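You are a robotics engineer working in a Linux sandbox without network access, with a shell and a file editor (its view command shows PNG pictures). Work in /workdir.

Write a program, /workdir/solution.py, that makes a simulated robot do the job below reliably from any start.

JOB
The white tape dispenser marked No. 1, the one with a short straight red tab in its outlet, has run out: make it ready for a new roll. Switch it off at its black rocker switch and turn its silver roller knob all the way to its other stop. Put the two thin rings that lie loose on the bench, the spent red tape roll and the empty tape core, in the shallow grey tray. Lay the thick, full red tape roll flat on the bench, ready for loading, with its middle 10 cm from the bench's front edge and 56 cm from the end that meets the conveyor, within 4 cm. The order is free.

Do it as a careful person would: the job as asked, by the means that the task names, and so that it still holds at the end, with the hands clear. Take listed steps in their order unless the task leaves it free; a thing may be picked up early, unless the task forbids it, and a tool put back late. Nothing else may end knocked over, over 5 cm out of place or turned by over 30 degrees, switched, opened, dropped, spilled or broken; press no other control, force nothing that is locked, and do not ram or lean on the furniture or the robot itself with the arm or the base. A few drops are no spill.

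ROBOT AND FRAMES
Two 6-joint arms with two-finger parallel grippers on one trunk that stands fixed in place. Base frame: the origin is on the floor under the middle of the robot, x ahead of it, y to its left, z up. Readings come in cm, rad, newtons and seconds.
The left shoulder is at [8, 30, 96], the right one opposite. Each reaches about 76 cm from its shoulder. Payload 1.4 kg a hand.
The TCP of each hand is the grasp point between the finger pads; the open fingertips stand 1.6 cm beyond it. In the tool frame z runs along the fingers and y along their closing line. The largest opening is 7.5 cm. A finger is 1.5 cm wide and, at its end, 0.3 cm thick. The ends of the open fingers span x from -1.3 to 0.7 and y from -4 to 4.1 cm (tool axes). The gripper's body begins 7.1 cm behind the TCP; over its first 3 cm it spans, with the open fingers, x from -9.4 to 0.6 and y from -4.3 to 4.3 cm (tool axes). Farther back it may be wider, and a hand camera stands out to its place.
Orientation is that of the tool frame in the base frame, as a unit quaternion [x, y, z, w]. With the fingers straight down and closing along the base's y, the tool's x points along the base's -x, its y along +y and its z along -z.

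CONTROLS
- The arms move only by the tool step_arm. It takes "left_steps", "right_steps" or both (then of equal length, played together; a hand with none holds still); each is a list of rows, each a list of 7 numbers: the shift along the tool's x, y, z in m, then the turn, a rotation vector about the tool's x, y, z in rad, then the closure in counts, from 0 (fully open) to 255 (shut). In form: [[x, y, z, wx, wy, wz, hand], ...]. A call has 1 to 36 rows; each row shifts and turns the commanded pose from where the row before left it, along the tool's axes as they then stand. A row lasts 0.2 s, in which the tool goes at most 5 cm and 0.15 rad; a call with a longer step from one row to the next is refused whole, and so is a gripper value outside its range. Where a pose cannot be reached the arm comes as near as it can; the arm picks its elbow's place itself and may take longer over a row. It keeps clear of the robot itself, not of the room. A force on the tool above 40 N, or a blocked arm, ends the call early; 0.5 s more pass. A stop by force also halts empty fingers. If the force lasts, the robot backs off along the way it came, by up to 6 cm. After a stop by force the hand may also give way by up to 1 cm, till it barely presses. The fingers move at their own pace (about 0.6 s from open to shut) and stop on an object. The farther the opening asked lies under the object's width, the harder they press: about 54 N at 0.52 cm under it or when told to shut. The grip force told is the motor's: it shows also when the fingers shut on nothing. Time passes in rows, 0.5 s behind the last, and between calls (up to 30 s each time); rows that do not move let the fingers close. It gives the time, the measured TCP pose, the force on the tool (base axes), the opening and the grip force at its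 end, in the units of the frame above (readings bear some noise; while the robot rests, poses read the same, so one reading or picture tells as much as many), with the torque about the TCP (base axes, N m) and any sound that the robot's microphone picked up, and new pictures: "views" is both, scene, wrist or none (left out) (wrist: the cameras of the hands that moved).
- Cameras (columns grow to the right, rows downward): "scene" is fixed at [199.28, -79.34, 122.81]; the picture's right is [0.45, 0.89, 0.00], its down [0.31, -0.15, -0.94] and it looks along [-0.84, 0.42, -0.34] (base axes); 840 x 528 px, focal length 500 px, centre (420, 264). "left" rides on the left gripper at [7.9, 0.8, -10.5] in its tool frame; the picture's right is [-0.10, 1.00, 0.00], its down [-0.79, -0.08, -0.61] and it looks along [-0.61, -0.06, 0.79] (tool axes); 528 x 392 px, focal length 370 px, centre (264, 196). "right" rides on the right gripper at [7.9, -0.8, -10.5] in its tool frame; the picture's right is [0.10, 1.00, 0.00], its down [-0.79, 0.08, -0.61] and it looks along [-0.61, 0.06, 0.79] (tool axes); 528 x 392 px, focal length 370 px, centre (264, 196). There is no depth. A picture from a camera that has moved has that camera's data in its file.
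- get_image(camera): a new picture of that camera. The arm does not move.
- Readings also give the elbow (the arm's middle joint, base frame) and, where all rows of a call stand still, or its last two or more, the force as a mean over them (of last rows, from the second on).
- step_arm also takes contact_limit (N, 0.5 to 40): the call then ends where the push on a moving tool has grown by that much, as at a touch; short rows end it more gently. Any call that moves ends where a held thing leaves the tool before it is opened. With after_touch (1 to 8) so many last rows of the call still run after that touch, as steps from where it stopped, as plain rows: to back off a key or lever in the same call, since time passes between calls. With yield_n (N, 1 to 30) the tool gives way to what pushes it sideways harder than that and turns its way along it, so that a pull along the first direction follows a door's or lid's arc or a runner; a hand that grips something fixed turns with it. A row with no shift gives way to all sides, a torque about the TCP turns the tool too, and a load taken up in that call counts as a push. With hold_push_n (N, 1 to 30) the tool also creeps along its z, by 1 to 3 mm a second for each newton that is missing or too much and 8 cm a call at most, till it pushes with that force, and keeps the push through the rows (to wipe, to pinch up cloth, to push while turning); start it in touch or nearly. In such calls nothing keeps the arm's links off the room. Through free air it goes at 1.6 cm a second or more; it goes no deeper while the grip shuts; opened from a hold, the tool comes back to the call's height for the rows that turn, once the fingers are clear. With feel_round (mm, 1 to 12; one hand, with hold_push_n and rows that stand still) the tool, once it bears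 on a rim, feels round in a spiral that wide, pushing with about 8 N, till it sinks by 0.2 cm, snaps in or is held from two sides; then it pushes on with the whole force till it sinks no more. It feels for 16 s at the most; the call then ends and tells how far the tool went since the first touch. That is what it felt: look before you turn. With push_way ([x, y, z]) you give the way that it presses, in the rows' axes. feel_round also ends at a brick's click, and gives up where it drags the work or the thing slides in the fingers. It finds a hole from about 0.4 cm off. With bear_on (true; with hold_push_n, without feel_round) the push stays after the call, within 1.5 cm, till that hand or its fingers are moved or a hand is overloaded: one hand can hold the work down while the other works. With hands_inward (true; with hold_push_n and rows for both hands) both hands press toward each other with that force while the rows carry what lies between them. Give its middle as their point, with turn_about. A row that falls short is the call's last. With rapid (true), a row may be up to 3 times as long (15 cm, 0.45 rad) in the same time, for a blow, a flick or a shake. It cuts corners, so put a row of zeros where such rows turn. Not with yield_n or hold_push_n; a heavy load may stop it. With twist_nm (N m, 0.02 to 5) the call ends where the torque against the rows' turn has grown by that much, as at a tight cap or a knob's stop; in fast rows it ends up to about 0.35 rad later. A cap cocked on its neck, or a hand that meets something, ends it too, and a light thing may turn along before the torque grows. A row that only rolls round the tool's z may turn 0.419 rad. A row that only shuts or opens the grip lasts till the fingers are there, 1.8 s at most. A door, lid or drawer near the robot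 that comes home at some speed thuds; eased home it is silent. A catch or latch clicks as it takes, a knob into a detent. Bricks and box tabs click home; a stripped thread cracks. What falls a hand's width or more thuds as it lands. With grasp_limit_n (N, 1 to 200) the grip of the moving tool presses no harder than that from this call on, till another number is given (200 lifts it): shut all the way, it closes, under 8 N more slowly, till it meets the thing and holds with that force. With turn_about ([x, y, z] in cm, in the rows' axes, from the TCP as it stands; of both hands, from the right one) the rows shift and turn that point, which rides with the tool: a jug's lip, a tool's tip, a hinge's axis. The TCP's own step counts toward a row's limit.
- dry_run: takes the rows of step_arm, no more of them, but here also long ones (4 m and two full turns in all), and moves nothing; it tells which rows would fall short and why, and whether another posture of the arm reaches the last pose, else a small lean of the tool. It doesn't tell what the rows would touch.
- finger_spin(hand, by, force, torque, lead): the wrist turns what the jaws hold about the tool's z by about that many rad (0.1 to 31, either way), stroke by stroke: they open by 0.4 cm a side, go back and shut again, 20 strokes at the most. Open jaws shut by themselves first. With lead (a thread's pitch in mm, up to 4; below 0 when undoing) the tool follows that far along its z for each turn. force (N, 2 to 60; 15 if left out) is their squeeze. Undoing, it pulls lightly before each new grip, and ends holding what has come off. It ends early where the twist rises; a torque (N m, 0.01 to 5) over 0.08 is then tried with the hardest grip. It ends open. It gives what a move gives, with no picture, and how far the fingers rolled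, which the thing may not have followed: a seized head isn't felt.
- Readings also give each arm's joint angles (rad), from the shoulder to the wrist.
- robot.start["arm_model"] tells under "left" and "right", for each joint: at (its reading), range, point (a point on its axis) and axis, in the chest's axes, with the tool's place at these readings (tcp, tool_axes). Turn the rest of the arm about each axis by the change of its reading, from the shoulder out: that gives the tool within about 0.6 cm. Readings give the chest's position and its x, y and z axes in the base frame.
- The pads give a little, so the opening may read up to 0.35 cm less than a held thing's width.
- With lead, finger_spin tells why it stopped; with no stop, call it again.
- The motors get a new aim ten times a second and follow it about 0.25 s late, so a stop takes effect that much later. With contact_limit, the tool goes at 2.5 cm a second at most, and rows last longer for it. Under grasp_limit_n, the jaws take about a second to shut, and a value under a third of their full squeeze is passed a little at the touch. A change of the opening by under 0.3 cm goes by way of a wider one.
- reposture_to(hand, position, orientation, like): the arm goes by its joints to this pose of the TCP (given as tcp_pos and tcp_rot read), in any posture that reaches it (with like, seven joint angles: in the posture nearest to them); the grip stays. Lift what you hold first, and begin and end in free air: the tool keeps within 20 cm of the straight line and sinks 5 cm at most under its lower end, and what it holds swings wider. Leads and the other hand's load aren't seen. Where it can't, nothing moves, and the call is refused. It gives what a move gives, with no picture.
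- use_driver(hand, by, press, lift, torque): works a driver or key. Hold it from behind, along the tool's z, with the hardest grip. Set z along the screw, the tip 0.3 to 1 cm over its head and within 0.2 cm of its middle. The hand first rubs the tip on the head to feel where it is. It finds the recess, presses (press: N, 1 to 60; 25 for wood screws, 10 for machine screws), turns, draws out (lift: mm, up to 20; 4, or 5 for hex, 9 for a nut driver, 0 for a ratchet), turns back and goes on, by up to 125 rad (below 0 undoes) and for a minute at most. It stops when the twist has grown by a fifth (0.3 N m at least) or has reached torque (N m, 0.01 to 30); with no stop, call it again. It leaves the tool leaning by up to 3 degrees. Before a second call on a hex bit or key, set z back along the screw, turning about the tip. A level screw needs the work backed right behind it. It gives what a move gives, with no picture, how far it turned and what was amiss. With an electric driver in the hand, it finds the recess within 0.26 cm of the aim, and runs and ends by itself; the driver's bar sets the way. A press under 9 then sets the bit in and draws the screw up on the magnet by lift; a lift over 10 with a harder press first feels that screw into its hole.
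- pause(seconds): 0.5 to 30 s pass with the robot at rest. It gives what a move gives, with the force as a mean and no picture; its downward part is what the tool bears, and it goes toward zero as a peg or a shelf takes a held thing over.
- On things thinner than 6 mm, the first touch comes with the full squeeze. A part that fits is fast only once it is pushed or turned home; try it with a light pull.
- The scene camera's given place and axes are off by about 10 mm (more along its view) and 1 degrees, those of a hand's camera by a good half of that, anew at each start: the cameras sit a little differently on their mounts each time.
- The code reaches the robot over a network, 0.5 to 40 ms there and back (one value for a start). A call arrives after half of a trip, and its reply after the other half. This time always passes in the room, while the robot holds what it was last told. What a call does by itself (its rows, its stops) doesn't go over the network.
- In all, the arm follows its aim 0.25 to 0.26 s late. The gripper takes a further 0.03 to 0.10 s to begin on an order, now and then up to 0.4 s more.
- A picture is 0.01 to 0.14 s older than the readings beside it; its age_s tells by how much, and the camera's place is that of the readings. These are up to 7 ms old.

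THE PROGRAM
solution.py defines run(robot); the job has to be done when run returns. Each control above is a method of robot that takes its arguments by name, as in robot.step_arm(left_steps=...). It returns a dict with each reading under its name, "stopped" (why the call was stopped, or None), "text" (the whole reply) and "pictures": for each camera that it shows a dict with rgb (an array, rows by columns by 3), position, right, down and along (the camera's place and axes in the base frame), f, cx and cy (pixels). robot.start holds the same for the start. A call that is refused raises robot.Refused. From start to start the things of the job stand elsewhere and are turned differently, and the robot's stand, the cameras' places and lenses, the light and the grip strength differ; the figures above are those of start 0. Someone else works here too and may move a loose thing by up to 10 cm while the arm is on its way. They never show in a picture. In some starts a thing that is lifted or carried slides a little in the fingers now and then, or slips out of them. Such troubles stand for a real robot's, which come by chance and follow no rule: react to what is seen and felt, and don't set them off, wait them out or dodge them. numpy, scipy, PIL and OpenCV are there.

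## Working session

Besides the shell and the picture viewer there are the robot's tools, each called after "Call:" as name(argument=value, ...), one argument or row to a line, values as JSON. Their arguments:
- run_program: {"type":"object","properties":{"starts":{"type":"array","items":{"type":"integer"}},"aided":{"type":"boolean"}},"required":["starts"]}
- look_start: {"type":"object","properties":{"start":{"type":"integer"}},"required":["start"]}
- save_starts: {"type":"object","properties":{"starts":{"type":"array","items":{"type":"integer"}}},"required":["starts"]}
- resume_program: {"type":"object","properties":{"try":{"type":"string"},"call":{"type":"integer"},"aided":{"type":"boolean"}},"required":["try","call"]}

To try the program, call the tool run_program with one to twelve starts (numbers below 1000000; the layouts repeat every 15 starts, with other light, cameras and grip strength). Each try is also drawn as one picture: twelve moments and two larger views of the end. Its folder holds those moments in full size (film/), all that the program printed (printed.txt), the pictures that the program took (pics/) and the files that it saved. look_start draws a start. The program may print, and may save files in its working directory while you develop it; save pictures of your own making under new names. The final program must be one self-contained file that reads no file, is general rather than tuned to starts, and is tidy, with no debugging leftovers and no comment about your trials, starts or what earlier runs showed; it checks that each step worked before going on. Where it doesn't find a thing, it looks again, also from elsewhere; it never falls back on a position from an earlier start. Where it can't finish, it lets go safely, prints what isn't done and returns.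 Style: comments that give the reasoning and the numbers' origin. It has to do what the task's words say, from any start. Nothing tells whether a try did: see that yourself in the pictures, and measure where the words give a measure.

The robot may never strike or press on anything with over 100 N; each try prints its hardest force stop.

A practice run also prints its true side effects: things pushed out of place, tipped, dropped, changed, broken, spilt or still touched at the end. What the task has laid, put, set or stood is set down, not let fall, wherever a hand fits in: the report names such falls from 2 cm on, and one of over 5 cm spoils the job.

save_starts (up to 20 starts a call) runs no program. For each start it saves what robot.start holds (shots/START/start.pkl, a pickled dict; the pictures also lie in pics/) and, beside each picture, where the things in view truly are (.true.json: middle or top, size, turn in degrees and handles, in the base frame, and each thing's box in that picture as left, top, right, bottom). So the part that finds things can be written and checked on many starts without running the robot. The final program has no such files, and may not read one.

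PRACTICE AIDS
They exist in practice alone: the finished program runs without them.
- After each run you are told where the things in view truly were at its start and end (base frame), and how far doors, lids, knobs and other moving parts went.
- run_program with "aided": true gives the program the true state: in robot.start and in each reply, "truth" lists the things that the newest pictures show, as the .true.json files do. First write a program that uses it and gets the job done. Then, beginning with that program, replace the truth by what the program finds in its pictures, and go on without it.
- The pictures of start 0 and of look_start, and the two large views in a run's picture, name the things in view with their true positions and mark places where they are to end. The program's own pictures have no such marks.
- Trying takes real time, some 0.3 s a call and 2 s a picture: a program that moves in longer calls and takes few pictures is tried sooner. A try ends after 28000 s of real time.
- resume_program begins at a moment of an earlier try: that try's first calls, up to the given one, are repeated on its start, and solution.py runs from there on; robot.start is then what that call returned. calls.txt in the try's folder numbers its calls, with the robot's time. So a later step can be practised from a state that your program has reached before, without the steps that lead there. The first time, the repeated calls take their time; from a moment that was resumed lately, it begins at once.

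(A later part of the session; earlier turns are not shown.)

Call:
run_program(
  starts=[25,31,32,34],
  aided=true,
)

```text
start 25: the program ran to its end; ended at 1386 s after 783 calls; force stops 0; side effects: none; picture: runs/012_start25/film.png
truly, at the start (base frame, cm): first dispenser roller knob middle [55.8, -25.3, 94.6], turned to 70.0 degrees (shut -70.0, open 70.0); spent tape roll middle [59.2, -10.7, 79.0], turned 179.0 degrees; waste tray middle [70.0, 9.0, 80.5], turned -90.0 degrees; empty tape core middle [70.4, -8.1, 79.0], turned -78.0 degrees; tape roll middle [63.2, 32.7, 79.0], turned -180.0 degrees; bench dispenser corner top [108.0, -12.0, 78.0], turned -90.0 degrees; tape tab middle [51.1, -25.9, 85.9], its own corners [[48.0, -25.3, 85.6], [48.3, -27.3, 85.6], [54.2, -26.5, 86.0], [53.9, -24.5, 86.0]], 100% lying open; short tape strip middle [52.5, -39.9, 78.8], its own corners [[60.5, -37.9, 74.6], [60.7, -39.9, 74.6], [56.0, -40.5, 86.0], [55.8, -38.5, 86.0]], 56% lying open; second dispenser roller knob middle [57.6, -39.3, 94.6], turned to 70.0 degrees (shut -70.0, open 70.0); first tape dispenser middle [63.3, -25.9, 85.7], turned -82.0 degrees; tape scrap middle [55.5, -49.9, 78.0], its own corners [[53.3, -48.5, 78.1], [52.9, -50.2, 78.1], [57.7, -51.3, 78.0], [58.1, -49.5, 78.0]], 100% lying open; second tape dispenser middle [65.1, -39.9, 85.7], turned -82.0 degrees; first dispenser mode switch middle [69.8, -29.3, 93.9], turned to -7.0 degrees (shut -7.0, open 7.0); first dispenser reel hub middle [71.5, -23.8, 91.0], turned to 0.0 degrees (shut 0.0, open 360.0); second dispenser reel hub middle [73.3, -37.8, 91.0], turned to 0.1 degrees (shut 0.0, open 360.0); second dispenser mode switch middle [71.6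, -43.3, 93.9], turned to -7.0 degrees (shut -7.0, open 7.0)
truly, at the end (base frame, cm): first dispenser power switch middle [56.2, -31.0, 93.9], turned to -7.0 degrees (shut -7.0, open 7.0); first dispenser roller knob middle [55.8, -25.2, 94.6], turned to -70.0 degrees (shut -70.0, open 70.0); spent tape roll middle [69.2, 13.9, 79.4], turned -174.0 degrees; waste tray middle [70.4, 9.2, 80.5], turned -90.0 degrees; empty tape core middle [64.3, 6.4, 79.4], turned -106.0 degrees; tape roll middle [63.8, -8.4, 79.0], turned 114.0 degrees; bench dispenser corner top [108.0, -12.0, 78.0], turned -90.0 degrees; tape tab middle [51.1, -25.9, 85.9], its own corners [[48.0, -25.3, 85.6], [48.3, -27.2, 85.6], [54.2, -26.5, 86.0], [53.9, -24.5, 86.0]], 100% lying open; second dispenser roller knob middle [57.6, -39.3, 94.6], turned to 70.0 degrees (shut -70.0, open 70.0); first dispenser feed key middle [58.7, -30.7, 93.6], slid to -0.0 (shut 0.0, open 0.2); first dispenser tab length key middle [60.6, -30.5, 93.6], slid to -0.0 (shut 0.0, open 0.2); second dispenser power switch middle [58.0, -45.1, 93.9], turned to 7.0 degrees (shut -7.0, open 7.0); short tape strip middle [52.5, -39.9, 78.8], its own corners [[60.5, -37.9, 74.6], [60.7, -39.9, 74.6], [56.0, -40.5, 86.0], [55.8, -38.5, 86.0]], 56% lying open; first dispenser short length key middle [62.5, -30.2, 93.6], slid to -0.0 (shut 0.0, open 0.2); second dispenser feed key middle [60.5, -44.7, 93.6], slid to -0.0 (shut 0.0, open 0.2); first dispenser long length key middle [64.3, -30.0, 93.6], slid to -0.0 (shut 0.0, open 0.2)
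truly, parts that move: first dispenser roller knob turns from -70 (shut) to 70 (open) degrees: 70 at the start, -70 to 70 on the way, -70 at the end; second dispenser roller knob turns from -70 (shut) to 70 (open) degrees: 70 at the start, 70 to 70 on the way, 70 at the end; first dispenser mode switch turns from -7 (shut) to 7 (open) degrees: -7 at the start, -7 to -7 on the way, -7 at the end; first dispenser reel hub turns from 0 (shut) to 360 (open) degrees: 0 at the start, 0 to 0 on the way, 0 at the end; second dispenser reel hub turns from 0 (shut) to 360 (open) degrees: 0.1 at the start, 0.1 to 0.1 on the way, 0.1 at the end; second dispenser mode switch turns from -7 (shut) to 7 (open) degrees: -7 at the start, -7 to -7 on the way, -7 at the end; first dispenser power switch turns from -7 (shut) to 7 (open) degrees: 7 at the start, -7 to 7 on the way, -7 at the end; first dispenser feed key slides from 0 (shut) to 2 (open) mm: -0 at the start, -0 to 0.7 on the way, -0 at the end
calls 784 time 1386.0 real 1072 cpu 200

start 31: the program ran to its end; ended at 286 s after 195 calls; force stops 0; side effects: none; picture: runs/012_start31/film.png
truly, at the start (base frame, cm): first dispenser power switch middle [51.2, -26.1, 93.9], turned to 7.0 degrees (shut -7.0, open 7.0); first dispenser roller knob middle [50.8, -20.3, 94.6], turned to 70.0 degrees (shut -70.0, open 70.0); spent tape roll middle [53.4, -5.4, 79.0], turned 0.0 degrees; waste tray middle [65.0, 14.0, 80.5], turned -90.0 degrees; empty tape core middle [65.0, -4.0, 79.0], turned -90.0 degrees; tape roll middle [53.5, 40.4, 79.0], turned -88.0 degrees; bench dispenser corner top [103.0, -7.0, 78.0], turned -90.0 degrees; tape tab middle [46.1, -20.9, 85.9], its own corners [[43.0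, -20.3, 85.6], [43.3, -22.3, 85.6], [49.2, -21.5, 86.0], [48.9, -19.5, 86.0]], 100% lying open; short tape strip middle [47.5, -34.9, 78.8], its own corners [[55.5, -32.9, 74.6], [55.7, -34.9, 74.6], [51.0, -35.5, 86.0], [50.8, -33.5, 86.0]], 56% lying open; second dispenser roller knob middle [52.6, -34.3, 94.6], turned to 70.0 degrees (shut -70.0, open 70.0); first tape dispenser middle [58.3, -20.9, 85.7], turned -82.0 degrees; tape scrap middle [50.1, -49.6, 78.0], its own corners [[48.4, -49.1, 78.0], [48.9, -51.0, 78.0], [51.9, -50.1, 78.0], [51.3, -48.2, 78.0]], 100% lying open; second tape dispenser middle [60.1, -34.9, 85.7], turned -82.0 degrees; first dispenser mode switch middle [64.8, -24.3, 93.9], turned to -7.0 degrees (shut -7.0, open 7.0); second dispenser mode switch middle [66.6, -38.3, 93.9], turned to -7.0 degrees (shut -7.0, open 7.0); first dispenser reel hub middle [66.5, -18.8, 91.0], turned to 0.0 degrees (shut 0.0, open 360.0)
truly, at the end (base frame, cm): first dispenser power switch middle [51.2, -26.0, 93.9], turned to -7.0 degrees (shut -7.0, open 7.0); first dispenser roller knob middle [50.8, -20.3, 94.6], turned to -70.0 degrees (shut -70.0, open 70.0); spent tape roll middle [63.4, 18.4, 79.4], turned -14.0 degrees; waste tray middle [64.9, 13.9, 80.5], turned -90.0 degrees; empty tape core middle [68.7, 10.4, 79.4], turned -63.0 degrees; tape roll middle [57.8, -4.4, 79.0], turned -100.0 degrees; bench dispenser corner top [103.0, -7.0, 78.0], turned -90.0 degrees; second dispenser roller knob middle [52.6, -34.3, 94.6], turned to 70.0 degrees (shut -70.0, open 70.0); tape tab middle [46.1, -20.9, 85.9], its own corners [[43.0, -20.3, 85.6], [43.3, -22.3, 85.6], [49.2, -21.5, 86.0], [48.9, -19.5, 86.0]], 100% lying open; first dispenser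 feed key middle [53.7, -25.7, 93.6], slid to -0.0 (shut 0.0, open 0.2); first dispenser tab length key middle [55.6, -25.5, 93.6], slid to -0.0 (shut 0.0, open 0.2); second dispenser feed key middle [55.5, -39.7, 93.6], slid to -0.0 (shut 0.0, open 0.2); first dispenser short length key middle [57.5, -25.2, 93.6], slid to -0.0 (shut 0.0, open 0.2); short tape strip middle [47.5, -34.9, 78.8], its own corners [[55.5, -32.9, 74.6], [55.7, -34.9, 74.6], [51.0, -35.5, 86.0], [50.8, -33.5, 86.0]], 56% lying open; second dispenser tab length key middle [57.4, -39.5, 93.6], slid to -0.0 (shut 0.0, open 0.2); first dispenser long length key middle [59.3, -25.0, 93.6], slid to -0.0 (shut 0.0, open 0.2)
truly, parts that move: first dispenser power switch turns from -7 (shut) to 7 (open) degrees: 7 at the start, -7 to 7 on the way, -7 at the end; first dispenser roller knob turns from -70 (shut) to 70 (open) degrees: 70 at the start, -70 to 70 on the way, -70 at the end; second dispenser roller knob turns from -70 (shut) to 70 (open) degrees: 70 at the start, 70 to 70 on the way, 70 at the end; first dispenser mode switch turns from -7 (shut) to 7 (open) degrees: -7 at the start, -7 to -7 on the way, -7 at the end; second dispenser mode switch turns from -7 (shut) to 7 (open) degrees: -7 at the start, -7 to -7 on the way, -7 at the end; first dispenser reel hub turns from 0 (shut) to 360 (open) degrees: 0 at the start, 0 to 0 on the way, 0 at the end; first dispenser feed key slides from 0 (shut) to 2 (open) mm: -0 at the start, -0 to -0 on the way, -0 at the end; second dispenser power switch turns from -7 (shut) to 7 (open) degrees: 7 at the start, 7 to 7 on the way, 7 at the end
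calls 196 time 285.9 real 277 cpu 34

start 32: the program ran to its end; ended at 297 s after 202 calls; force stops 0; side effects: none; picture: runs/012_start32/film.png
truly, at the start (base frame, cm): first dispenser power switch middle [51.2, -26.1, 93.9], turned to 7.0 degrees (shut -7.0, open 7.0); first dispenser roller knob middle [50.8, -20.3, 94.6], turned to 70.0 degrees (shut -70.0, open 70.0); spent tape roll middle [54.5, -4.0, 79.0], turned -90.0 degrees; waste tray middle [65.0, 14.0, 80.5], turned -90.0 degrees; empty tape core middle [65.0, -4.0, 79.0], turned -90.0 degrees; tape roll middle [54.3, 39.9, 79.0], turned 97.0 degrees; short tape strip middle [47.5, -34.9, 78.8], its own corners [[55.5, -32.9, 74.6], [55.7, -34.9, 74.6], [51.0, -35.5, 86.0], [50.8, -33.5, 86.0]], 56% lying open; second dispenser roller knob middle [52.6, -34.3, 94.6], turned to 70.0 degrees (shut -70.0, open 70.0); first tape dispenser middle [58.3, -20.9, 85.7], turned -82.0 degrees; tape scrap middle [50.1, -49.6, 78.0], its own corners [[48.4, -49.1, 78.0], [48.9, -51.0, 78.0], [51.9, -50.1, 78.0], [51.3, -48.2, 78.0]], 100% lying open; second tape dispenser middle [60.1, -34.9, 85.7], turned -82.0 degrees; first dispenser mode switch middle [64.8, -24.3, 93.9], turned to -7.0 degrees (shut -7.0, open 7.0); cable clip box middle [76.5, 35.4, 86.4], turned -89.0 degrees; cable clip box middle [76.5, 35.6, 83.2], turned -91.0 degrees; cloudy plastic tub middle [76.5, 35.5, 83.5], turned -90.0 degrees; first dispenser reel hub middle [66.5, -18.8, 91.0], turned to 0.0 degrees (shut 0.0, open 360.0)
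truly, at the end (base frame, cm): first dispenser power switch middle [51.2, -26.0, 93.9], turned to -7.0 degrees (shut -7.0, open 7.0); first dispenser roller knob middle [50.8, -20.3, 94.6], turned to -70.0 degrees (shut -70.0, open 70.0); spent tape roll middle [60.5, 13.4, 79.4], turned -64.0 degrees; waste tray middle [65.0, 14.0, 80.5], turned -90.0 degrees; empty tape core middle [71.7, 16.7, 79.4], turned -74.0 degrees; tape roll middle [59.0, -2.6, 79.0], turned 40.0 degrees; bench dispenser corner top [103.0, -7.0, 78.0], turned -90.0 degrees; tape tab middle [46.1, -20.9, 85.9], its own corners [[43.0, -20.3, 85.6], [43.3, -22.3, 85.6], [49.2, -21.5, 86.0], [48.9, -19.5, 86.0]], 100% lying open; second dispenser roller knob middle [52.6, -34.3, 94.6], turned to 70.0 degrees (shut -70.0, open 70.0); first dispenser feed key middle [53.7, -25.7, 93.6], slid to -0.0 (shut 0.0, open 0.2); second dispenser power switch middle [53.0, -40.1, 93.9], turned to 7.0 degrees (shut -7.0, open 7.0); first dispenser tab length key middle [55.6, -25.5, 93.6], slid to -0.0 (shut 0.0, open 0.2); second dispenser feed key middle [55.5, -39.7, 93.6], slid to -0.0 (shut 0.0, open 0.2); short tape strip middle [47.5, -34.9, 78.8], its own corners [[55.5, -32.9, 74.6], [55.7, -34.9, 74.6], [51.0, -35.5, 86.0], [50.8, -33.5, 86.0]], 56% lying open; first dispenser short length key middle [57.5, -25.2, 93.6], slid to -0.0 (shut 0.0, open 0.2); second dispenser tab length key middle [57.4, -39.5, 93.6], slid to -0.0 (shut 0.0, open 0.2)
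truly, parts that move: first dispenser power switch turns from -7 (shut) to 7 (open) degrees: 7 at the start, -7 to 7 on the way, -7 at the end; first dispenser roller knob turns from -70 (shut) to 70 (open) degrees: 70 at the start, -70 to 70 on the way, -70 at the end; second dispenser roller knob turns from -70 (shut) to 70 (open) degrees: 70 at the start, 70 to 70 on the way, 70 at the end; first dispenser mode switch turns from -7 (shut) to 7 (open) degrees: -7 at the start, -7 to -7 on the way, -7 at the end; first dispenser reel hub turns from 0 (shut) to 360 (open) degrees: 0 at the start, 0 to 0 on the way, 0 at the end; first dispenser feed key slides from 0 (shut) to 2 (open) mm: -0 at the start, -0 to -0 on the way, -0 at the end; second dispenser power switch turns from -7 (shut) to 7 (open) degrees: 7 at the start, 7 to 7 on the way, 7 at the end; first dispenser tab length key slides from 0 (shut) to 2 (open) mm: -0 at the start, -0 to -0 on the way, -0 at the end
calls 203 time 297.1 real 292 cpu 39

start 34: the program ran to its end; ended at 582 s after 295 calls; force stops 0; side effects: none; picture: runs/012_start34/film.png
truly, at the start (base frame, cm): first dispenser roller knob middle [50.8, -25.3, 94.6], turned to 70.0 degrees (shut -70.0, open 70.0); spent tape roll middle [54.5, -9.0, 79.0], turned -90.0 degrees; waste tray middle [65.0, 9.0, 80.5], turned -90.0 degrees; empty tape core middle [65.0, -9.0, 79.0], turned -90.0 degrees; tape roll middle [59.6, 27.6, 79.0], turned 177.0 degrees; bench dispenser corner top [103.0, -12.0, 78.0], turned -90.0 degrees; tape tab middle [46.1, -25.9, 85.9], its own corners [[43.0, -25.3, 85.6], [43.3, -27.3, 85.6], [49.2, -26.5, 86.0], [48.9, -24.5, 86.0]], 100% lying open; second dispenser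 roller knob middle [52.6, -39.3, 94.6], turned to 70.0 degrees (shut -70.0, open 70.0); first tape dispenser middle [58.3, -25.9, 85.7], turned -82.0 degrees; tape scrap middle [50.5, -49.9, 78.0], its own corners [[48.3, -48.5, 78.1], [47.9, -50.2, 78.1], [52.7, -51.3, 78.0], [53.1, -49.5, 78.0]], 100% lying open; second tape dispenser middle [60.1, -39.9, 85.7], turned -82.0 degrees; first dispenser mode switch middle [64.8, -29.3, 93.9], turned to -7.0 degrees (shut -7.0, open 7.0); first dispenser reel hub middle [66.5, -23.8, 91.0], turned to 0.0 degrees (shut 0.0, open 360.0); cable clip box middle [76.5, 30.4, 86.4], turned -89.0 degrees; cloudy plastic tub middle [76.5, 30.5, 83.5], turned -90.0 degrees; cable clip box middle [76.5, 30.4, 80.0], turned -89.0 degrees
truly, at the end (base frame, cm): first dispenser power switch middle [51.2, -31.1, 93.9], turned to -7.0 degrees (shut -7.0, open 7.0); first dispenser roller knob middle [50.8, -25.3, 94.6], turned to -70.0 degrees (shut -70.0, open 70.0); spent tape roll middle [63.9, 13.2, 79.4], turned -89.0 degrees; waste tray middle [65.0, 8.9, 80.5], turned -90.0 degrees; empty tape core middle [66.7, 4.4, 79.4], turned -98.0 degrees; tape roll middle [58.4, 11.4, 80.8], turned 159.0 degrees; bench dispenser corner top [103.0, -12.0, 78.0], turned -90.0 degrees; tape tab middle [46.1, -25.9, 85.9], its own corners [[43.0, -25.3, 85.6], [43.3, -27.3, 85.6], [49.2, -26.5, 86.0], [48.9, -24.5, 86.0]], 100% lying open; first dispenser feed key middle [53.7, -30.7, 93.6], slid to -0.0 (shut 0.0, open 0.2); second dispenser roller knob middle [52.6, -39.3, 94.6], turned to 70.0 degrees (shut -70.0, open 70.0); first dispenser tab length key middle [55.6, -30.5, 93.6], slid to -0.0 (shut 0.0, open 0.2); first dispenser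 short length key middle [57.5, -30.2, 93.6], slid to -0.0 (shut 0.0, open 0.2); short tape strip middle [47.5, -39.9, 78.8], its own corners [[55.5, -37.9, 74.6], [55.7, -39.9, 74.6], [51.0, -40.5, 86.0], [50.8, -38.5, 86.0]], 56% lying open; first dispenser long length key middle [59.4, -30.0, 93.6], slid to -0.0 (shut 0.0, open 0.2); first tape dispenser middle [58.3, -25.9, 85.7], turned -82.0 degrees; second dispenser short length key middle [59.3, -44.2, 93.6], slid to -0.0 (shut 0.0, open 0.2)
truly, parts that move: first dispenser roller knob turns from -70 (shut) to 70 (open) degrees: 70 at the start, -70 to 70 on the way, -70 at the end; second dispenser roller knob turns from -70 (shut) to 70 (open) degrees: 70 at the start, 70 to 70 on the way, 70 at the end; first dispenser mode switch turns from -7 (shut) to 7 (open) degrees: -7 at the start, -7 to -7 on the way, -7 at the end; first dispenser reel hub turns from 0 (shut) to 360 (open) degrees: 0 at the start, 0 to 0 on the way, 0 at the end; first dispenser power switch turns from -7 (shut) to 7 (open) degrees: 7 at the start, -7 to 7 on the way, -7 at the end; first dispenser feed key slides from 0 (shut) to 2 (open) mm: -0 at the start, -0 to -0 on the way, -0 at the end; first dispenser tab length key slides from 0 (shut) to 2 (open) mm: -0 at the start, -0 to -0 on the way, -0 at the end; first dispenser short length key slides from 0 (shut) to 2 (open) mm: -0 at the start, -0 to -0 on the way, -0 at the end
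Not done: the full roll is not laid ready (the full roll is not to be seen).
calls 296 time 582.1 real 573 cpu 185
```

```bash
cd /workdir/dev; ls; wc -l *.py; ls ../runs | tail -20
```

```text
a_geom.py
b2_see.py
b_see.py
base.py
c_arm.py
d_plan.py
data.py
dbase.py
e1.py
e2.py
e3.py
e4.py
ed.py
f_job.py
fast.py
fr.py
h.py
hh.py
kin.py
mk.sh
ov.py
pnp0.py
reach.py
res.py
seed.py
spy.py
st3.py
st4.py
study2.py
t1.py
t10.py
t11.py
t12.py
t13.py
t14.py
t15.py
t16.py
t17.py
t2.py
t3.py
t4.py
t5.py
t6.py
t7.py
t8.py
t9.py
view.py
x1.py
x2.py
    91 a_geom.py
   115 b2_see.py
   452 b_see.py
    43 base.py
   135 c_arm.py
   148 d_plan.py
     9 data.py
    52 dbase.py
    24 e1.py
    35 e2.py
    45 e3.py
    80 e4.py
     8 ed.py
   636 f_job.py
    79 fast.py
    27 fr.py
    18 h.py
    27 hh.py
    51 kin.py
    28 ov.py
    25 pnp0.py
    16 reach.py
     5 res.py
    10 seed.py
    32 spy.py
    26 st3.py
    27 st4.py
    28 study2.py
    18 t1.py
     9 t10.py
    13 t11.py
    23 t12.py
    18 t13.py
    22 t14.py
    10 t15.py
    30 t16.py
    17 t17.py
    28 t2.py
    10 t3.py
    18 t4.py
    19 t5.py
     7 t6.py
    19 t7.py
     4 t8.py
    17 t9.py
    23 view.py
    37 x1.py
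     6 x2.py
  2620 total
004_start1
004_start10
004_start13
004_start14
004_start3
004_start7
005_start0
006_start0
007_start0
008_start10
009_start10
010_start10
011_start18
011_start23
011_start25
011_start29
012_start25
012_start31
012_start32
012_start34
```

```bash
cd /workdir/dev; cat f_job.py
```

```text
# ----------------------------------------------------------------------------------------------
# The job.
# ----------------------------------------------------------------------------------------------

FROM_FRONT, FROM_END = 10.0, 56.0  # cm, where the full roll's middle is to lie
TRAY_FLOOR = 0.4                   # cm, the thickness of the tray's bottom
AREA = plan_grid((30, 90), (-75, 65))  # what the arms reach of a bench that stands before them
# Places of the TCP (cm) and the hand's lean (rad) for looking over the bench from above all that
# stands on it. The first three are always used; the others when something is missing.
LOOKOUTS = {
    "right": [(29, -31, 105, 0.35), (33, -20, 108, 0.45), (35, -34, 109, 0.49),
              (30, -46, 106, 0.4), (34, -8, 107, 0.42), (42, -28, 109, 0.55)],
    "left": [(34, 32, 102, 0.26), (40, 16, 103, 0.35), (41, 2, 102, 0.35), (48, 12, 99, 0.35),
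             (48, 34, 99, 0.35), (50, -1, 96, 0.45), (34, 46, 102, 0.3), (30, 10, 102, 0.2)]}

# By this much (cm) the jaws are wider than a ring's wall as they come down on it and let it go.
SPARE, PLAY = 2.8, 1.4
WAYS = pinches([-1, 1], PITCHES, SLANTS)

Held = collections.namedtuple("Held", "way outer base")  # its pinch, its radius, where it lay


class Job:
    def __init__(self, robot):
        self.left, self.right = Arm(robot, "left"), Arm(robot, "right")
        self.arm = self.right  # the one at work
        self.troubles = Trouble, robot.Refused
        self.dispensers, self.dispenser, self.knob_way = [], None, None
        self.front_points, self.inward, self.end_point = [], None, None
        self.tray, self.rings, self.roll, self.held = None, [], None, None

    # -- getting about --------------------------------------------------------------------------

    def solids(self, without=None):
        solids = [solid for dispenser in self.dispensers for solid in dispenser_solids(dispenser)]
        if self.tray is not None:
            self.tray.place[2] = self.arm.bench
            solids += tray_solids(self.tray)
        loose = [(ring, THIN) for ring in self.rings] + [(self.roll, THICK)]
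        return solids + [disc(self.base_of(ring), outer) for ring, outer in loose
                         if ring is not None and ring is not without]

    def travel(self, p, R):
        """Go round what is known to stand on the bench, to the pose or as near as is free."""
        arm, solids = self.arm, self.solids()
        balls, backs = hand_balls(arm.width), (0, 7)
        if self.held is not None:  # a load stays over the bench
            balls, backs = np.vstack([balls, self.held.way.load(self.held.outer)]), (0,)
        for rise in range(15):
            end = arm.within_reach(p + rise * UP, R)
            if clearance(end, R, balls, solids, arm.bench) > 1.0:
                break
        *over, _ = route(arm, end, R, balls, solids, arm.bench, backs)
        if over:
            arm.go(*over[0], within=0.8)
        if not arm.follow(over[1:] + [(end, R)]):
            raise Trouble(f"the {arm.side} arm was stopped on its way")

    def to_lookout(self, index):
        *p, lean = LOOKOUTS[self.arm.side][index]
        self.travel(np.array(p, float), self.arm.facing(p, lean))

    def park(self):
        p = np.array([*(self.arm.reach.foot + [22, 0]), self.arm.bench + 25])
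        self.travel(p, self.arm.facing(p, 0.3))

    def wake(self):
        """Rise clear of everything, and find the camera's mount from three different pictures."""
        arm, shots = self.arm, []
        p = np.array([*arm.p[:2], arm.bench + 23]) - 4 * level(arm.reach.heading(arm.p))
        arm.go(arm.within_reach(p, arm.facing(p, 0.25)), arm.facing(p, 0.25))
        for index in range(len(LOOKOUTS[arm.side])):
            self.to_lookout(index)
            shots.append((arm.picture(), arm.p))
            if index >= 2:
                arm.mount = Mount(arm.side, [picture for picture, _ in shots])
                print("   mount", arm.side, arm.mount.offset, arm.mount.match)  #DBG
                if arm.mount.match > 0.75:
                    break
        return shots

    def views(self):
        """Views from the lookouts, one after the other, for as long as they are asked for."""
        arm = self.arm
        shots = self.wake() if arm.mount is None else []
        for shot in shots:
            yield arm.view(*shot)
        for index in range(len(shots), len(LOOKOUTS[arm.side])):
            self.to_lookout(index)
            yield arm.look()

    # -- the dispenser --------------------------------------------------------------------------

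    def top(self, doubt=0.6):
        return self.arm.bench + HOUSING_HEIGHT, doubt

    def find_dispenser(self):
        """Find the dispensers, and look into their outlets for the one with the short tab."""
        arm, found, checked = self.arm, [], []
        self.dispenser = None
        for count, view in enumerate(self.views(), 1):
            seen = find_dispensers(view, AREA, self.top(1.5))
            if seen:
                arm.learn(view, seen[0])
            found = distinct(found + seen, 8)
            if count < 3:
                continue
            self.dispensers = found
            for one in sorted(found, key=lambda d: -d.place[1]):
                if all(one.distance(place) > 8 for place in checked) and self.has_short_tab(one):
                    self.dispenser = one
                    return
                checked.append(one.place)
        raise Trouble("no dispenser with a short tab is to be seen")

    def has_short_tab(self, dispenser):
        """From 21 cm before it, its panel shows between the fingers and the tape above them."""
        arm = self.arm
        for before, aside in ((21, 1.5), (24, -1)):
            self.travel(dispenser.at([-before, aside, 11]), tool_frame(dispenser.yaw, 0.4))
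            view = arm.look()
            seen = fit_dispenser(view, dispenser.anew(), self.top(1.5), reaches=(16, 10, 7, 5, 3, 3))
            hanging = hanging_tape(view, seen) if seen.fit > 0.75 else None
            print("   tab", seen.state, seen.fit, hanging)  #DBG
            if hanging is not None:
                self.note_front_edge(view, seen.tilt)
                return hanging < 0.25
        return False

    def sight_dispenser(self):
        arm, old = self.arm, self.dispenser
        view = arm.look()
        seen = fit_dispenser(view, old.anew(), self.top(), reaches=(20, 14, 10, 7, 5, 3, 3))
        print("   disp", seen.state, round(seen.fit, 2), round(seen.seen, 2), "tip", seen.local(arm.tip), state())  #DBG
        if seen.fit < 0.7 or seen.distance(old.place) > 3:
            self.dispenser = None
            raise Trouble("the dispenser is not where it was")
        arm.learn(view, seen)
        self.dispensers = [seen if d is old else d for d in self.dispensers]
        self.dispenser = seen
        return view

    def lean_for(self, local, swings=(0.0,)):
        """The fingers stand upright at a lean of 26 degrees; more is taken for reach."""
        arm, point = self.arm, self.dispenser.at(local)
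        for lean in np.radians([26, 29, 32, 35, 38, 41]):
            frames = [arm.facing(point, lean, swing) for swing in swings]
            if all(arm.room(point + 2.5 * UP - R @ TIP, R) > 1.2 for R in frames):
                return lean
        raise Trouble("the dispenser is out of reach")

    def tips_to(self, local, R, **options):
        p = self.dispenser.at(local) - R @ TIP
        self.arm.go(self.arm.within_reach(p, R), R, **options)

    def hover_over(self, local, R):
        """Bring the tips 5 cm over this point of the dispenser's top, and look."""
        self.travel(self.dispenser.at(local + 5 * UP) - R @ TIP, R)
        return self.sight_dispenser()

    def switch_off(self):
        """Press the rocker's "O" end, the far one, with the shut fingertips."""
        arm = self.arm
        if self.dispenser is None:
            self.find_dispenser()
        # The "O" half runs from 0 to 1.05 cm behind the rocker's axis; the next key begins at 1.85.
        spot = np.array([0.62, 0.0, 0.0])
        R = arm.facing(self.dispenser.place, self.lean_for(spot))
        self.hover_over(spot + [-2, 0, 3], R)
        arm.bench = self.dispenser.place[2] - HOUSING_HEIGHT
        arm.jaws(0)
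        # The rocker takes about 7 N, and the arm gives 1 cm for 9 N.
        for beyond in (1.3, 1.8, None):
            off = rocker_is_off(self.hover_over(spot, R), self.dispenser)
            if off:
                return arm.jaws(OPEN)
            if beyond is None:
                raise Trouble("the rocker does not show that it is off")
            # Coming down in stages takes up the joints' lag before the aim counts.
            for height in (3.2, 2.0, 1.5, 1.5, 1.5, 1.5):
                self.tips_to(spot + height * UP, R, step=1.0)
                self.sight_dispenser()
                miss = self.dispenser.local(arm.tip) - spot
                if height < 2.1 and abs(miss[0]) < 0.2 and abs(miss[1]) < 0.35:
                    break
            else:
                raise Trouble("the fingertips do not settle over the rocker")
            arm.feel(self.dispenser.at(spot + (ROCKER[2] - beyond) * UP) - R @ TIP, R, step=0.3)
            print("   pressed", self.dispenser.local(arm.tip), arm.force)  #DBG
            arm.rise(4.5)

    def turn_knob(self):
        """Turn the knob in strokes about its upright axis, till it stands at its other stop."""
        arm, axis = self.arm, KNOB * [1, 1, 0]
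        if self.dispenser is None:
            self.find_dispenser()
        longest = np.radians(64)  # the leaning wrist swings 32 degrees to either side
        lean = self.lean_for(axis, (-longest / 2, longest / 2))
        arm.jaws(4.5)  # 1.3 cm to spare at either side of the knob
        overrun = False
        for _ in range(7):
            pointer = self.read_knob(lean)
            if self.knob_way is None:
                self.knob_way = -np.sign(pointer)
            left = KNOB_STOP - self.knob_way * pointer
            print("   knob", np.degrees(pointer), state())  #DBG
            if overrun and left < np.radians(12):  # the pointer is read to some 8 degrees
                return arm.jaws(OPEN)
            # The last stroke goes on for 30 degrees, with the light grip slipping at the stop.
            stroke = min(max(left, 0) + np.radians(30), longest)
            overrun = stroke < longest
            R = arm.facing(self.dispenser.at(axis), lean, -self.knob_way * stroke / 2)
            self.hover_over(axis, R)
            self.tips_to(axis + 3.2 * UP, R, step=1.0)
            self.sight_dispenser()
            # The tips go down to just over the knob's skirt, so that the pads hold its upper half.
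            arm.feel(self.dispenser.at(axis + 0.95 * UP) - R @ TIP, R)
            arm.jaws(0, grasp_limit_n=15)
            print("   gripped", self.dispenser.local(arm.tip), arm.width)  #DBG
            if 1.4 < arm.width < 2.1:  # the knob is 1.8 cm thick
                turns = about(UP, self.knob_way * np.linspace(0, stroke, 9)[1:])
                middle = np.array([*self.dispenser.at(axis)[:2], arm.tip[2]])
                arm.follow([(middle - Q @ TIP, Q) for Q in turns @ arm.R])
            else:
                overrun = False
            arm.jaws(4.5)
            arm.rise(4.5)
        raise Trouble("the knob does not come to its other stop")

    def read_knob(self, lean):
        axis = KNOB * [1, 1, 0]
        for swing in (0.0, 0.4, -0.4):  # the silver top can glare from one side
            R = self.arm.facing(self.dispenser.at(axis), lean, swing)
            pointer = knob_pointer(self.hover_over(axis, R), self.dispenser)
            if pointer is not None and abs(pointer) < KNOB_STOP + 0.25:
                return pointer
        raise Trouble("the knob's pointer cannot be read")

    # -- the bench ------------------------------------------------------------------------------

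    def note_front_edge(self, view, tilt=(0, 0)):
        edge = find_front_edge(view, tilt, self.arm.bench)
        if edge is not None:
            self.front_points.append(edge[0])
            self.inward = edge[1] if self.inward is None else self.inward
        return edge

    def front(self):
        """The front edge as a point and the inward direction.

        One view gives its direction only as well as the hand's attitude is read, so that comes
        from points that lie far apart. The median drops a view that took the wrong line.
        """
        if not self.front_points:
            raise Trouble("the bench's front edge is not to be seen")
        points = np.array(self.front_points)
        slopes = [(a - b)[0] / (a - b)[1] for a, b in itertools.combinations(points, 2)
                  if abs((a - b)[1]) > 25]
        inward = level(-np.arctan(np.median(slopes))) if slopes else self.inward
        middle = points.mean(0)
        return middle + inward * np.median((points - middle) @ inward), inward

    def find_end(self):
        """Follow the front edge to the right till the rail shows, then measure it from close by."""
        arm = self.arm
        if arm.skew is None:
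            self.find_dispenser()
        for view in self.views() if not self.front_points else ():
            if self.note_front_edge(view):
                break
        point, inward = self.front()
        along = np.cross(UP, inward)
        last = min((d.place - point) @ along for d in self.dispensers)

        def look(corner, offset, lean):
            p = corner + offset[0] * inward + offset[1] * along + offset[2] * UP
            self.travel(p, arm.facing(p, lean))
            view = arm.look()
            self.note_front_edge(view)
            end = find_bench_end(view, (corner, inward))
            return None if end is None else end - inward * ((end - point) @ inward)
        for beyond in (20, 12, 30):
            corner = look(point + (last - beyond) * along, (-10, 9, 22), 0.21)
            for offset in ((1, 5, 9), (-2, 7, 11)) if corner is not None else ():
                close = look(corner, offset, 0.3)
                if close is not None and np.linalg.norm(close - corner) < 5:
                    self.end_point = close
                    return
        raise Trouble("the bench's end at the conveyor is not to be seen")

    def goal(self):
        if self.end_point is None:
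            raise Trouble("the bench's end has not been found")
        point, inward = self.front()
        corner = self.end_point - inward * ((self.end_point - point) @ inward)
        goal = corner + FROM_FRONT * inward + FROM_END * np.cross(UP, inward)
        return np.array([*goal[:2], self.arm.bench])

    # -- the rings ------------------------------------------------------------------------------

    def floor(self):
        return self.arm.bench, 0.5

    def in_tray(self, ring):
        return np.all(np.abs(self.tray.local(ring.place)[:2]) < TRAY_RIM - BORE / 2)

    def base_of(self, ring):
< truncated lines 310-332 >
...ws)

    def rings_in(self, view):
        """The thin rings and the full rolls in a view; where both sizes fit, the better counts."""
        view.tray = self.tray
        thin, thick = (find_rings(view, outer, AREA, self.floor()) for outer in (THIN, THICK))
        view.tray = None
        kept = distinct(thin + thick, 6)
        return [r for r in thin if r in kept], [r for r in thick if r in kept]

    def survey(self):
        """Find the tray, both thin rings and the full roll anew."""
        views, first, found = [], self.tray is None, False
        self.arm.jaws(OPEN)
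        for view in self.views():
            views.append(view)
            found = len(views) >= 3 and self.find_tray_in(views)
            if not found:
                continue
            if first:
                self.square_up(views)
                first = False
            thin, thick = (sum(rings, []) for rings in zip(*map(self.rings_in, views)))
            self.rings, self.roll = distinct(thin, 6)[:2], next(iter(distinct(thick, 6)), None)
            print("   survey", len(views), *[f"{s.place}{s.fit:.2f}/{s.seen:.2f}" for s in [self.tray] + self.rings + thick[:1]], f"{self.tray.yaw:.2f}", rings())  #DBG
            if len(self.rings) == 2 and self.roll is not None:
                break
        if not found:
            raise Trouble("the tray is not to be seen")

    # A target gives the spots where a ring may be set down, and a cost for each.

    def tray_target(self):
        x, y = TRAY_FOOT - THIN - 1.1  # 1.1 cm off the walls
        spots = self.tray.at([(a, b, 0) for a in np.linspace(-x, x, 11) for b in (-y, 0, y)])
        spots[:, 2] = self.arm.bench + TRAY_FLOOR
        if any(map(self.in_tray, self.rings)):
            return spots, np.zeros(len(spots))
        # The first ring has to leave a good spot for the second.
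        ease = [pinch_costs(self.arm, WAYS, spot, THIN, PLAY, tray_solids(self.tray)).min()
                for spot in spots]
        apart = np.linalg.norm(spots[:, None] - spots, axis=-1) > 2 * THIN + 0.9
        costs = np.minimum(np.where(apart, ease, np.inf).min(1), 20)
        return spots, costs - costs.min()

    def goal_target(self):
        """Of the 4 cm that the task allows, up to 2 may be spent on keeping off other things."""
        shifts = np.vstack([0 * UP, *(r * level(np.arange(8) * np.pi / 4) for r in (1, 2))])
        return self.goal() + shifts, 2.0 * np.sum(shifts ** 2, 1)

    def nearer_target(self, ring, outer):
        """Spots on the bench before the ring, which cost what it takes to pick it up there."""
        point, inward = self.front()
        spots = np.array([self.base_of(ring) - nearer * inward + aside * np.cross(UP, inward)
                          for nearer in (4, 6, 8, 10, 12, 15) for aside in (-3, -1.5, 0, 1.5, 3)])
        spots = spots[(spots - point) @ inward > outer + 2]
        costs = [pinch_costs(self.left, WAYS, spot, outer, SPARE, self.solids(ring)).min()
                 for spot in spots]
        return lambda: (spots * [1, 1, 0] + self.arm.bench * UP, np.array(costs))

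    def placings(self, ways, outer, target, ring=None):
        """The target's spots, and the cost of each way to set the ring down at each."""
        solids, (spots, costs) = self.solids(ring), target()
        circle = level(np.linspace(0, 2 * np.pi, 36))
        outline = np.vstack([outer * circle, BORE * circle]) + 1.5 * UP
        table = np.full((len(spots), len(ways.flip)), np.inf)
        for row, spot, cost in zip(table, spots, costs):
            gap = min(solid(spot + outline).min() for solid in solids)
            if gap > 0.3:
                row[:] = (pinch_costs(self.arm, ways, spot, outer, PLAY, solids) + cost
                          + 2 * max(1.2 - gap, 0))
        return spots, table

    def pickings(self, ways, ring, outer):
        return pinch_costs(self.arm, ways, self.base_of(ring), outer, SPARE, self.solids(ring))

    def best_pinch(self, ring, outer, target):
        """The pinch for which picking up and setting down together cost least, and that cost."""
        kinds = 2 * len(PITCHES)
        picking = self.pickings(WAYS, ring, outer).reshape(kinds, -1)
        placing = self.placings(WAYS, outer, target, ring)[1].min(0, initial=np.inf)
        costs = picking + placing.reshape(kinds, -1).min(1, keepdims=True)
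        print("   pinch", self.arm.side, round(picking.ravel()[costs.argmin()], 1), round(costs.min(), 1), show(WAYS[costs.argmin()]))  #DBG
        return WAYS[costs.argmin()], costs.min()

    def sight_ring(self, ring, outer):
        """Bring the ring's place, and the bench's height as this hand reads it, up to date."""
        view, z = self.arm.look(), self.base_of(ring)[2]
        view.tray = self.tray
        seen = fit_ring(view, outer, ring.anew(), (z, 0.8), reaches=(24, 16, 10, 7, 5, 3, 3),
                        spread=2.0)
        print("   ring", seen.place, round(seen.fit, 2), round(seen.seen, 2), "tip", self.arm.tip, rings())  #DBG
        if seen.fit < 0.55 or seen.seen < 0.3 or seen.distance(ring.place) > 3.5:
            raise Trouble("a ring is not where it was")
        ring.place[:] = seen.place
        self.arm.bench += seen.place[2] - z

    def approach(self, ring, outer, target):
        """Come up to the ring with two looks at it; gives the pinch, which they may change."""
        opening = outer - BORE + SPARE
        self.arm.jaws(opening)
        for _ in range(3):
            way, cost = self.best_pinch(ring, outer, target)
            if not np.isfinite(cost):
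                break
            for back in (12, 7):  # backing along the fingers keeps the ring in the picture
                p = way.tcp(self.base_of(ring), outer, opening)
                self.travel(p - back * way.R[:, 2] + UP, way.R)
                self.sight_ring(ring, outer)
                if not np.isfinite(self.pickings(way[None], ring, outer)[0]):
                    break
            else:
                return way
        raise Trouble("there is no way to take hold of a ring and set it down")

    def pick(self, ring, outer, target):
        """Pinch the ring's wall and lift it."""
        arm, wall = self.arm, outer - BORE
        way, base = self.approach(ring, outer, target), self.base_of(ring)
        p = way.tcp(base, outer, wall + SPARE)
        arm.go(p + 3.2 * arm.way_up(p, way.R), way.R, within=0.35, step=1.2)
        # Aiming 0.4 cm into the bench makes sure of a deep hold; a ring's top is 2 cm higher.
        short = arm.feel(p - 0.4 * UP, way.R)
        if short > 0.8:
            short = arm.feel(p - 0.4 * UP, way.R)
        print("   down", arm.p - p, arm.force)  #DBG
        if short > 1.5:
            raise Trouble("a finger came down on something")
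        # Slanted fingers lift the lower tip as they close, so the hand sinks meanwhile.
        sink = (p - way.tcp(base, outer, wall))[2]
        arm.jaws(wall + SPARE / 2)
        arm.follow([(arm.p - sink / 2 * UP, arm.R)])
        arm.closure = 255
        arm.follow([(arm.p - sink / 2 * UP, arm.R)], grasp_limit_n=200)
        arm.jaws(0)
        print("   shut", arm.p - p, arm.force, arm.width)  #DBG
        self.held = Held(way, outer, base)
        self.check_hold()
        self.rings = [r for r in self.rings if r is not ring]
        self.roll = None if self.roll is ring else self.roll
        arm.rise(LIFT, within=0.8, step=1.5)
        self.check_hold()

    def holds(self):
        """The opening reads up to 0.35 cm less than the wall is thick, and 0.02 on nothing."""
        wall = self.held.outer - BORE
        return max(wall - 0.6, 0.08) < self.arm.width < wall + 0.9

    def check_hold(self):
        if not self.holds():
            raise Trouble("the ring is not in the fingers")

    def find_tray_again(self):
        """With a ring in the hand, look steeply down from over the tray's near end."""
        for back, height, lean in ((11, 14, 0.3), (12, 20, 0.25)):
            p = self.tray.place - back * level(self.arm.reach.heading(self.tray.place))
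            self.travel(p + height * UP, self.arm.facing(p, lean))
            for tray in find_tray(self.arm.look().hide_red(), AREA, self.floor(), seen=0.25):
                print("   tray again", tray.state, round(tray.fit, 2), round(tray.seen, 2), rings())  #DBG
                if tray.fit > 0.8:
                    for ring in filter(self.in_tray, self.rings):  # these have gone along with it
                        ring.place[:2] = tray.at(self.tray.local(ring.place))[:2]
                    self.tray = tray
                    return
        raise Trouble("the tray is not where it was")

    def carry(self, target):
        """Carry the ring over its spot; gives the spot and the pinch to set it down with."""
        held, outer, _ = self.held
        ways = pinches([held.flip], [held.pitch], SLANTS)
        for looked_again in (False, True):
            spots, costs = self.placings(ways, outer, target)
            if not np.isfinite(costs.min()):
                raise Trouble("there is no room for the hand to set it down")
            which, how = np.unravel_index(costs.argmin(), costs.shape)
            spot, way = spots[which], ways[how]
            print("   place", spot, round(costs.min(), 1), show(way))  #DBG
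            p = way.tcp(spot, outer, outer - BORE)
            self.travel(p + LIFT * self.arm.way_up(p, way.R), way.R)
            self.check_hold()
            if (target != self.tray_target or looked_again
                    or tray_shows_at(self.arm.look(), self.tray)):
                return spot, way
            self.find_tray_again()

    def set_down(self, spot, way):
        """Lower the ring till it stands, and let it go."""
        arm, outer = self.arm, self.held.outer
        p = way.tcp(spot, outer, outer - BORE)
        up = arm.way_up(p, way.R)
        arm.go(p + 6 * up, way.R, within=0.5, step=1.5)
        arm.feel(p + 2.5 * up, way.R)
        short = arm.feel(p - 0.3 * UP, way.R)
        if short > 0.8:
            short = arm.feel(p - 0.3 * UP, way.R)
        print("   low", arm.p - p, arm.force, arm.width, rings())  #DBG
        self.check_hold()
        if short > 1.5:
            raise Trouble("the ring came down on something")
        self.release()

    def release(self):
        """Open bit by bit, so that a ring held at a slant tips flat between the fingers."""
        for _ in range(4):
            self.arm.jaws(self.arm.width + PLAY / 4)
        self.held = None
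        self.arm.rise(4, step=1.0)
        self.arm.rise(5)

    def shift(self, ring, outer, target):
        self.pick(ring, outer, target)
        self.set_down(*self.carry(target))

    def move_ring(self, ring, outer, target):
        """The left hand reaches tray and goal. A ring that it gets at only with its fingers
        slanted by over 35 degrees (cost 9) is first brought nearer, by whichever hand does so
        more easily."""
        if self.pickings(WAYS, ring, outer).min() > 9:
            nearer, costs = self.nearer_target(ring, outer), {}
            for self.arm in (self.right, self.left):
                if self.arm.mount is not None:
                    costs[self.arm] = self.best_pinch(ring, outer, nearer)[1]
            if min(costs, key=costs.get) is self.right and np.isfinite(costs[self.right]):
                self.park()
                self.arm = self.right
                self.attempt(lambda: self.shift(ring, outer, nearer), 1)
                self.attempt(self.park, 2)
                self.arm = self.left
                return self.survey()
            if not np.isfinite(self.best_pinch(ring, outer, target)[1]):
                target = nearer
        self.shift(ring, outer, target)
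        self.survey()

    def clear_rings(self):
        """Put the thin rings in the tray, the nearer first; each time a new look tells the rest."""
        self.survey()
        for _ in range(5):
            loose = [ring for ring in self.rings if not self.in_tray(ring)]
            if loose:
                nearest = min(loose, key=lambda ring: ring.distance([*self.arm.reach.foot, 0]))
                self.move_ring(nearest, THIN, self.tray_target)
        if sum(map(self.in_tray, self.rings)) < 2:
            raise Trouble("not both thin rings are to be seen in the tray")

    def lay_roll(self):
        """The spot is taken within 2 cm of the goal, and is seen to about 0.7 cm."""
        if self.roll is None:
            self.survey()
        for tries_left in (2, 1, 0):
            if self.roll is None:
                raise Trouble("the full roll is not to be seen")
            print("   goal", self.goal(), self.roll.place)  #DBG
            if self.roll.distance(self.goal()) < 2.7:
                return
            if tries_left:
                self.move_ring(self.roll, THICK, self.goal_target)
        raise Trouble("the full roll does not lie at its place")

    # -- the whole ------------------------------------------------------------------------------

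    def back_off(self):
        """After trouble: put what is held back where it lay, and lift the hand clear."""
        arm = self.arm
        if self.held is not None and self.holds():
            way, outer, base = self.held
            p = way.tcp(base, outer, outer - BORE)
            if arm.p[2] < p[2] + LIFT - 1:
                arm.rise(p[2] + LIFT - arm.p[2], step=1.5)
            self.travel(p + LIFT * arm.way_up(p, way.R), way.R)
            arm.feel(p - 0.3 * UP, way.R)
            self.release()
        self.held = self.roll = None
        arm.jaws(min(arm.width + 1.0, OPEN))
        arm.rise(6, step=1.5)
        arm.jaws(OPEN)

    def attempt(self, step, tries):
        """Run a step, from a new look after each trouble; gives the last trouble, or None."""
        for _ in range(tries):
            try:
                print("==", step.__name__); TAG[0] = step.__name__[:4]  #DBG
                return step()
            except self.troubles as trouble:
                print("TROUBLE", trouble, rings())  #DBG
                last = trouble
            with contextlib.suppress(*self.troubles):
                self.back_off()
        return last

    def work(self, arm, steps):
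        self.arm = arm
        for step, tries, undone in steps + [(self.park, 2, f"the {arm.side} hand is not clear")]:
            trouble = self.attempt(step, tries)
            if trouble is not None:
                print(f"Not done: {undone} ({trouble}).")


def run(robot):
    job = Job(robot)
    job.work(job.right, [(job.switch_off, 3, "the dispenser is not switched off"),
                         (job.turn_knob, 3, "the roller knob is not at its other stop"),
                         (job.find_end, 2, "the place for the full roll is not measured")])
    job.work(job.left, [(job.clear_rings, 7, "the thin rings are not both in the tray"),
                        (job.lay_roll, 7, "the full roll is not laid ready")])
```

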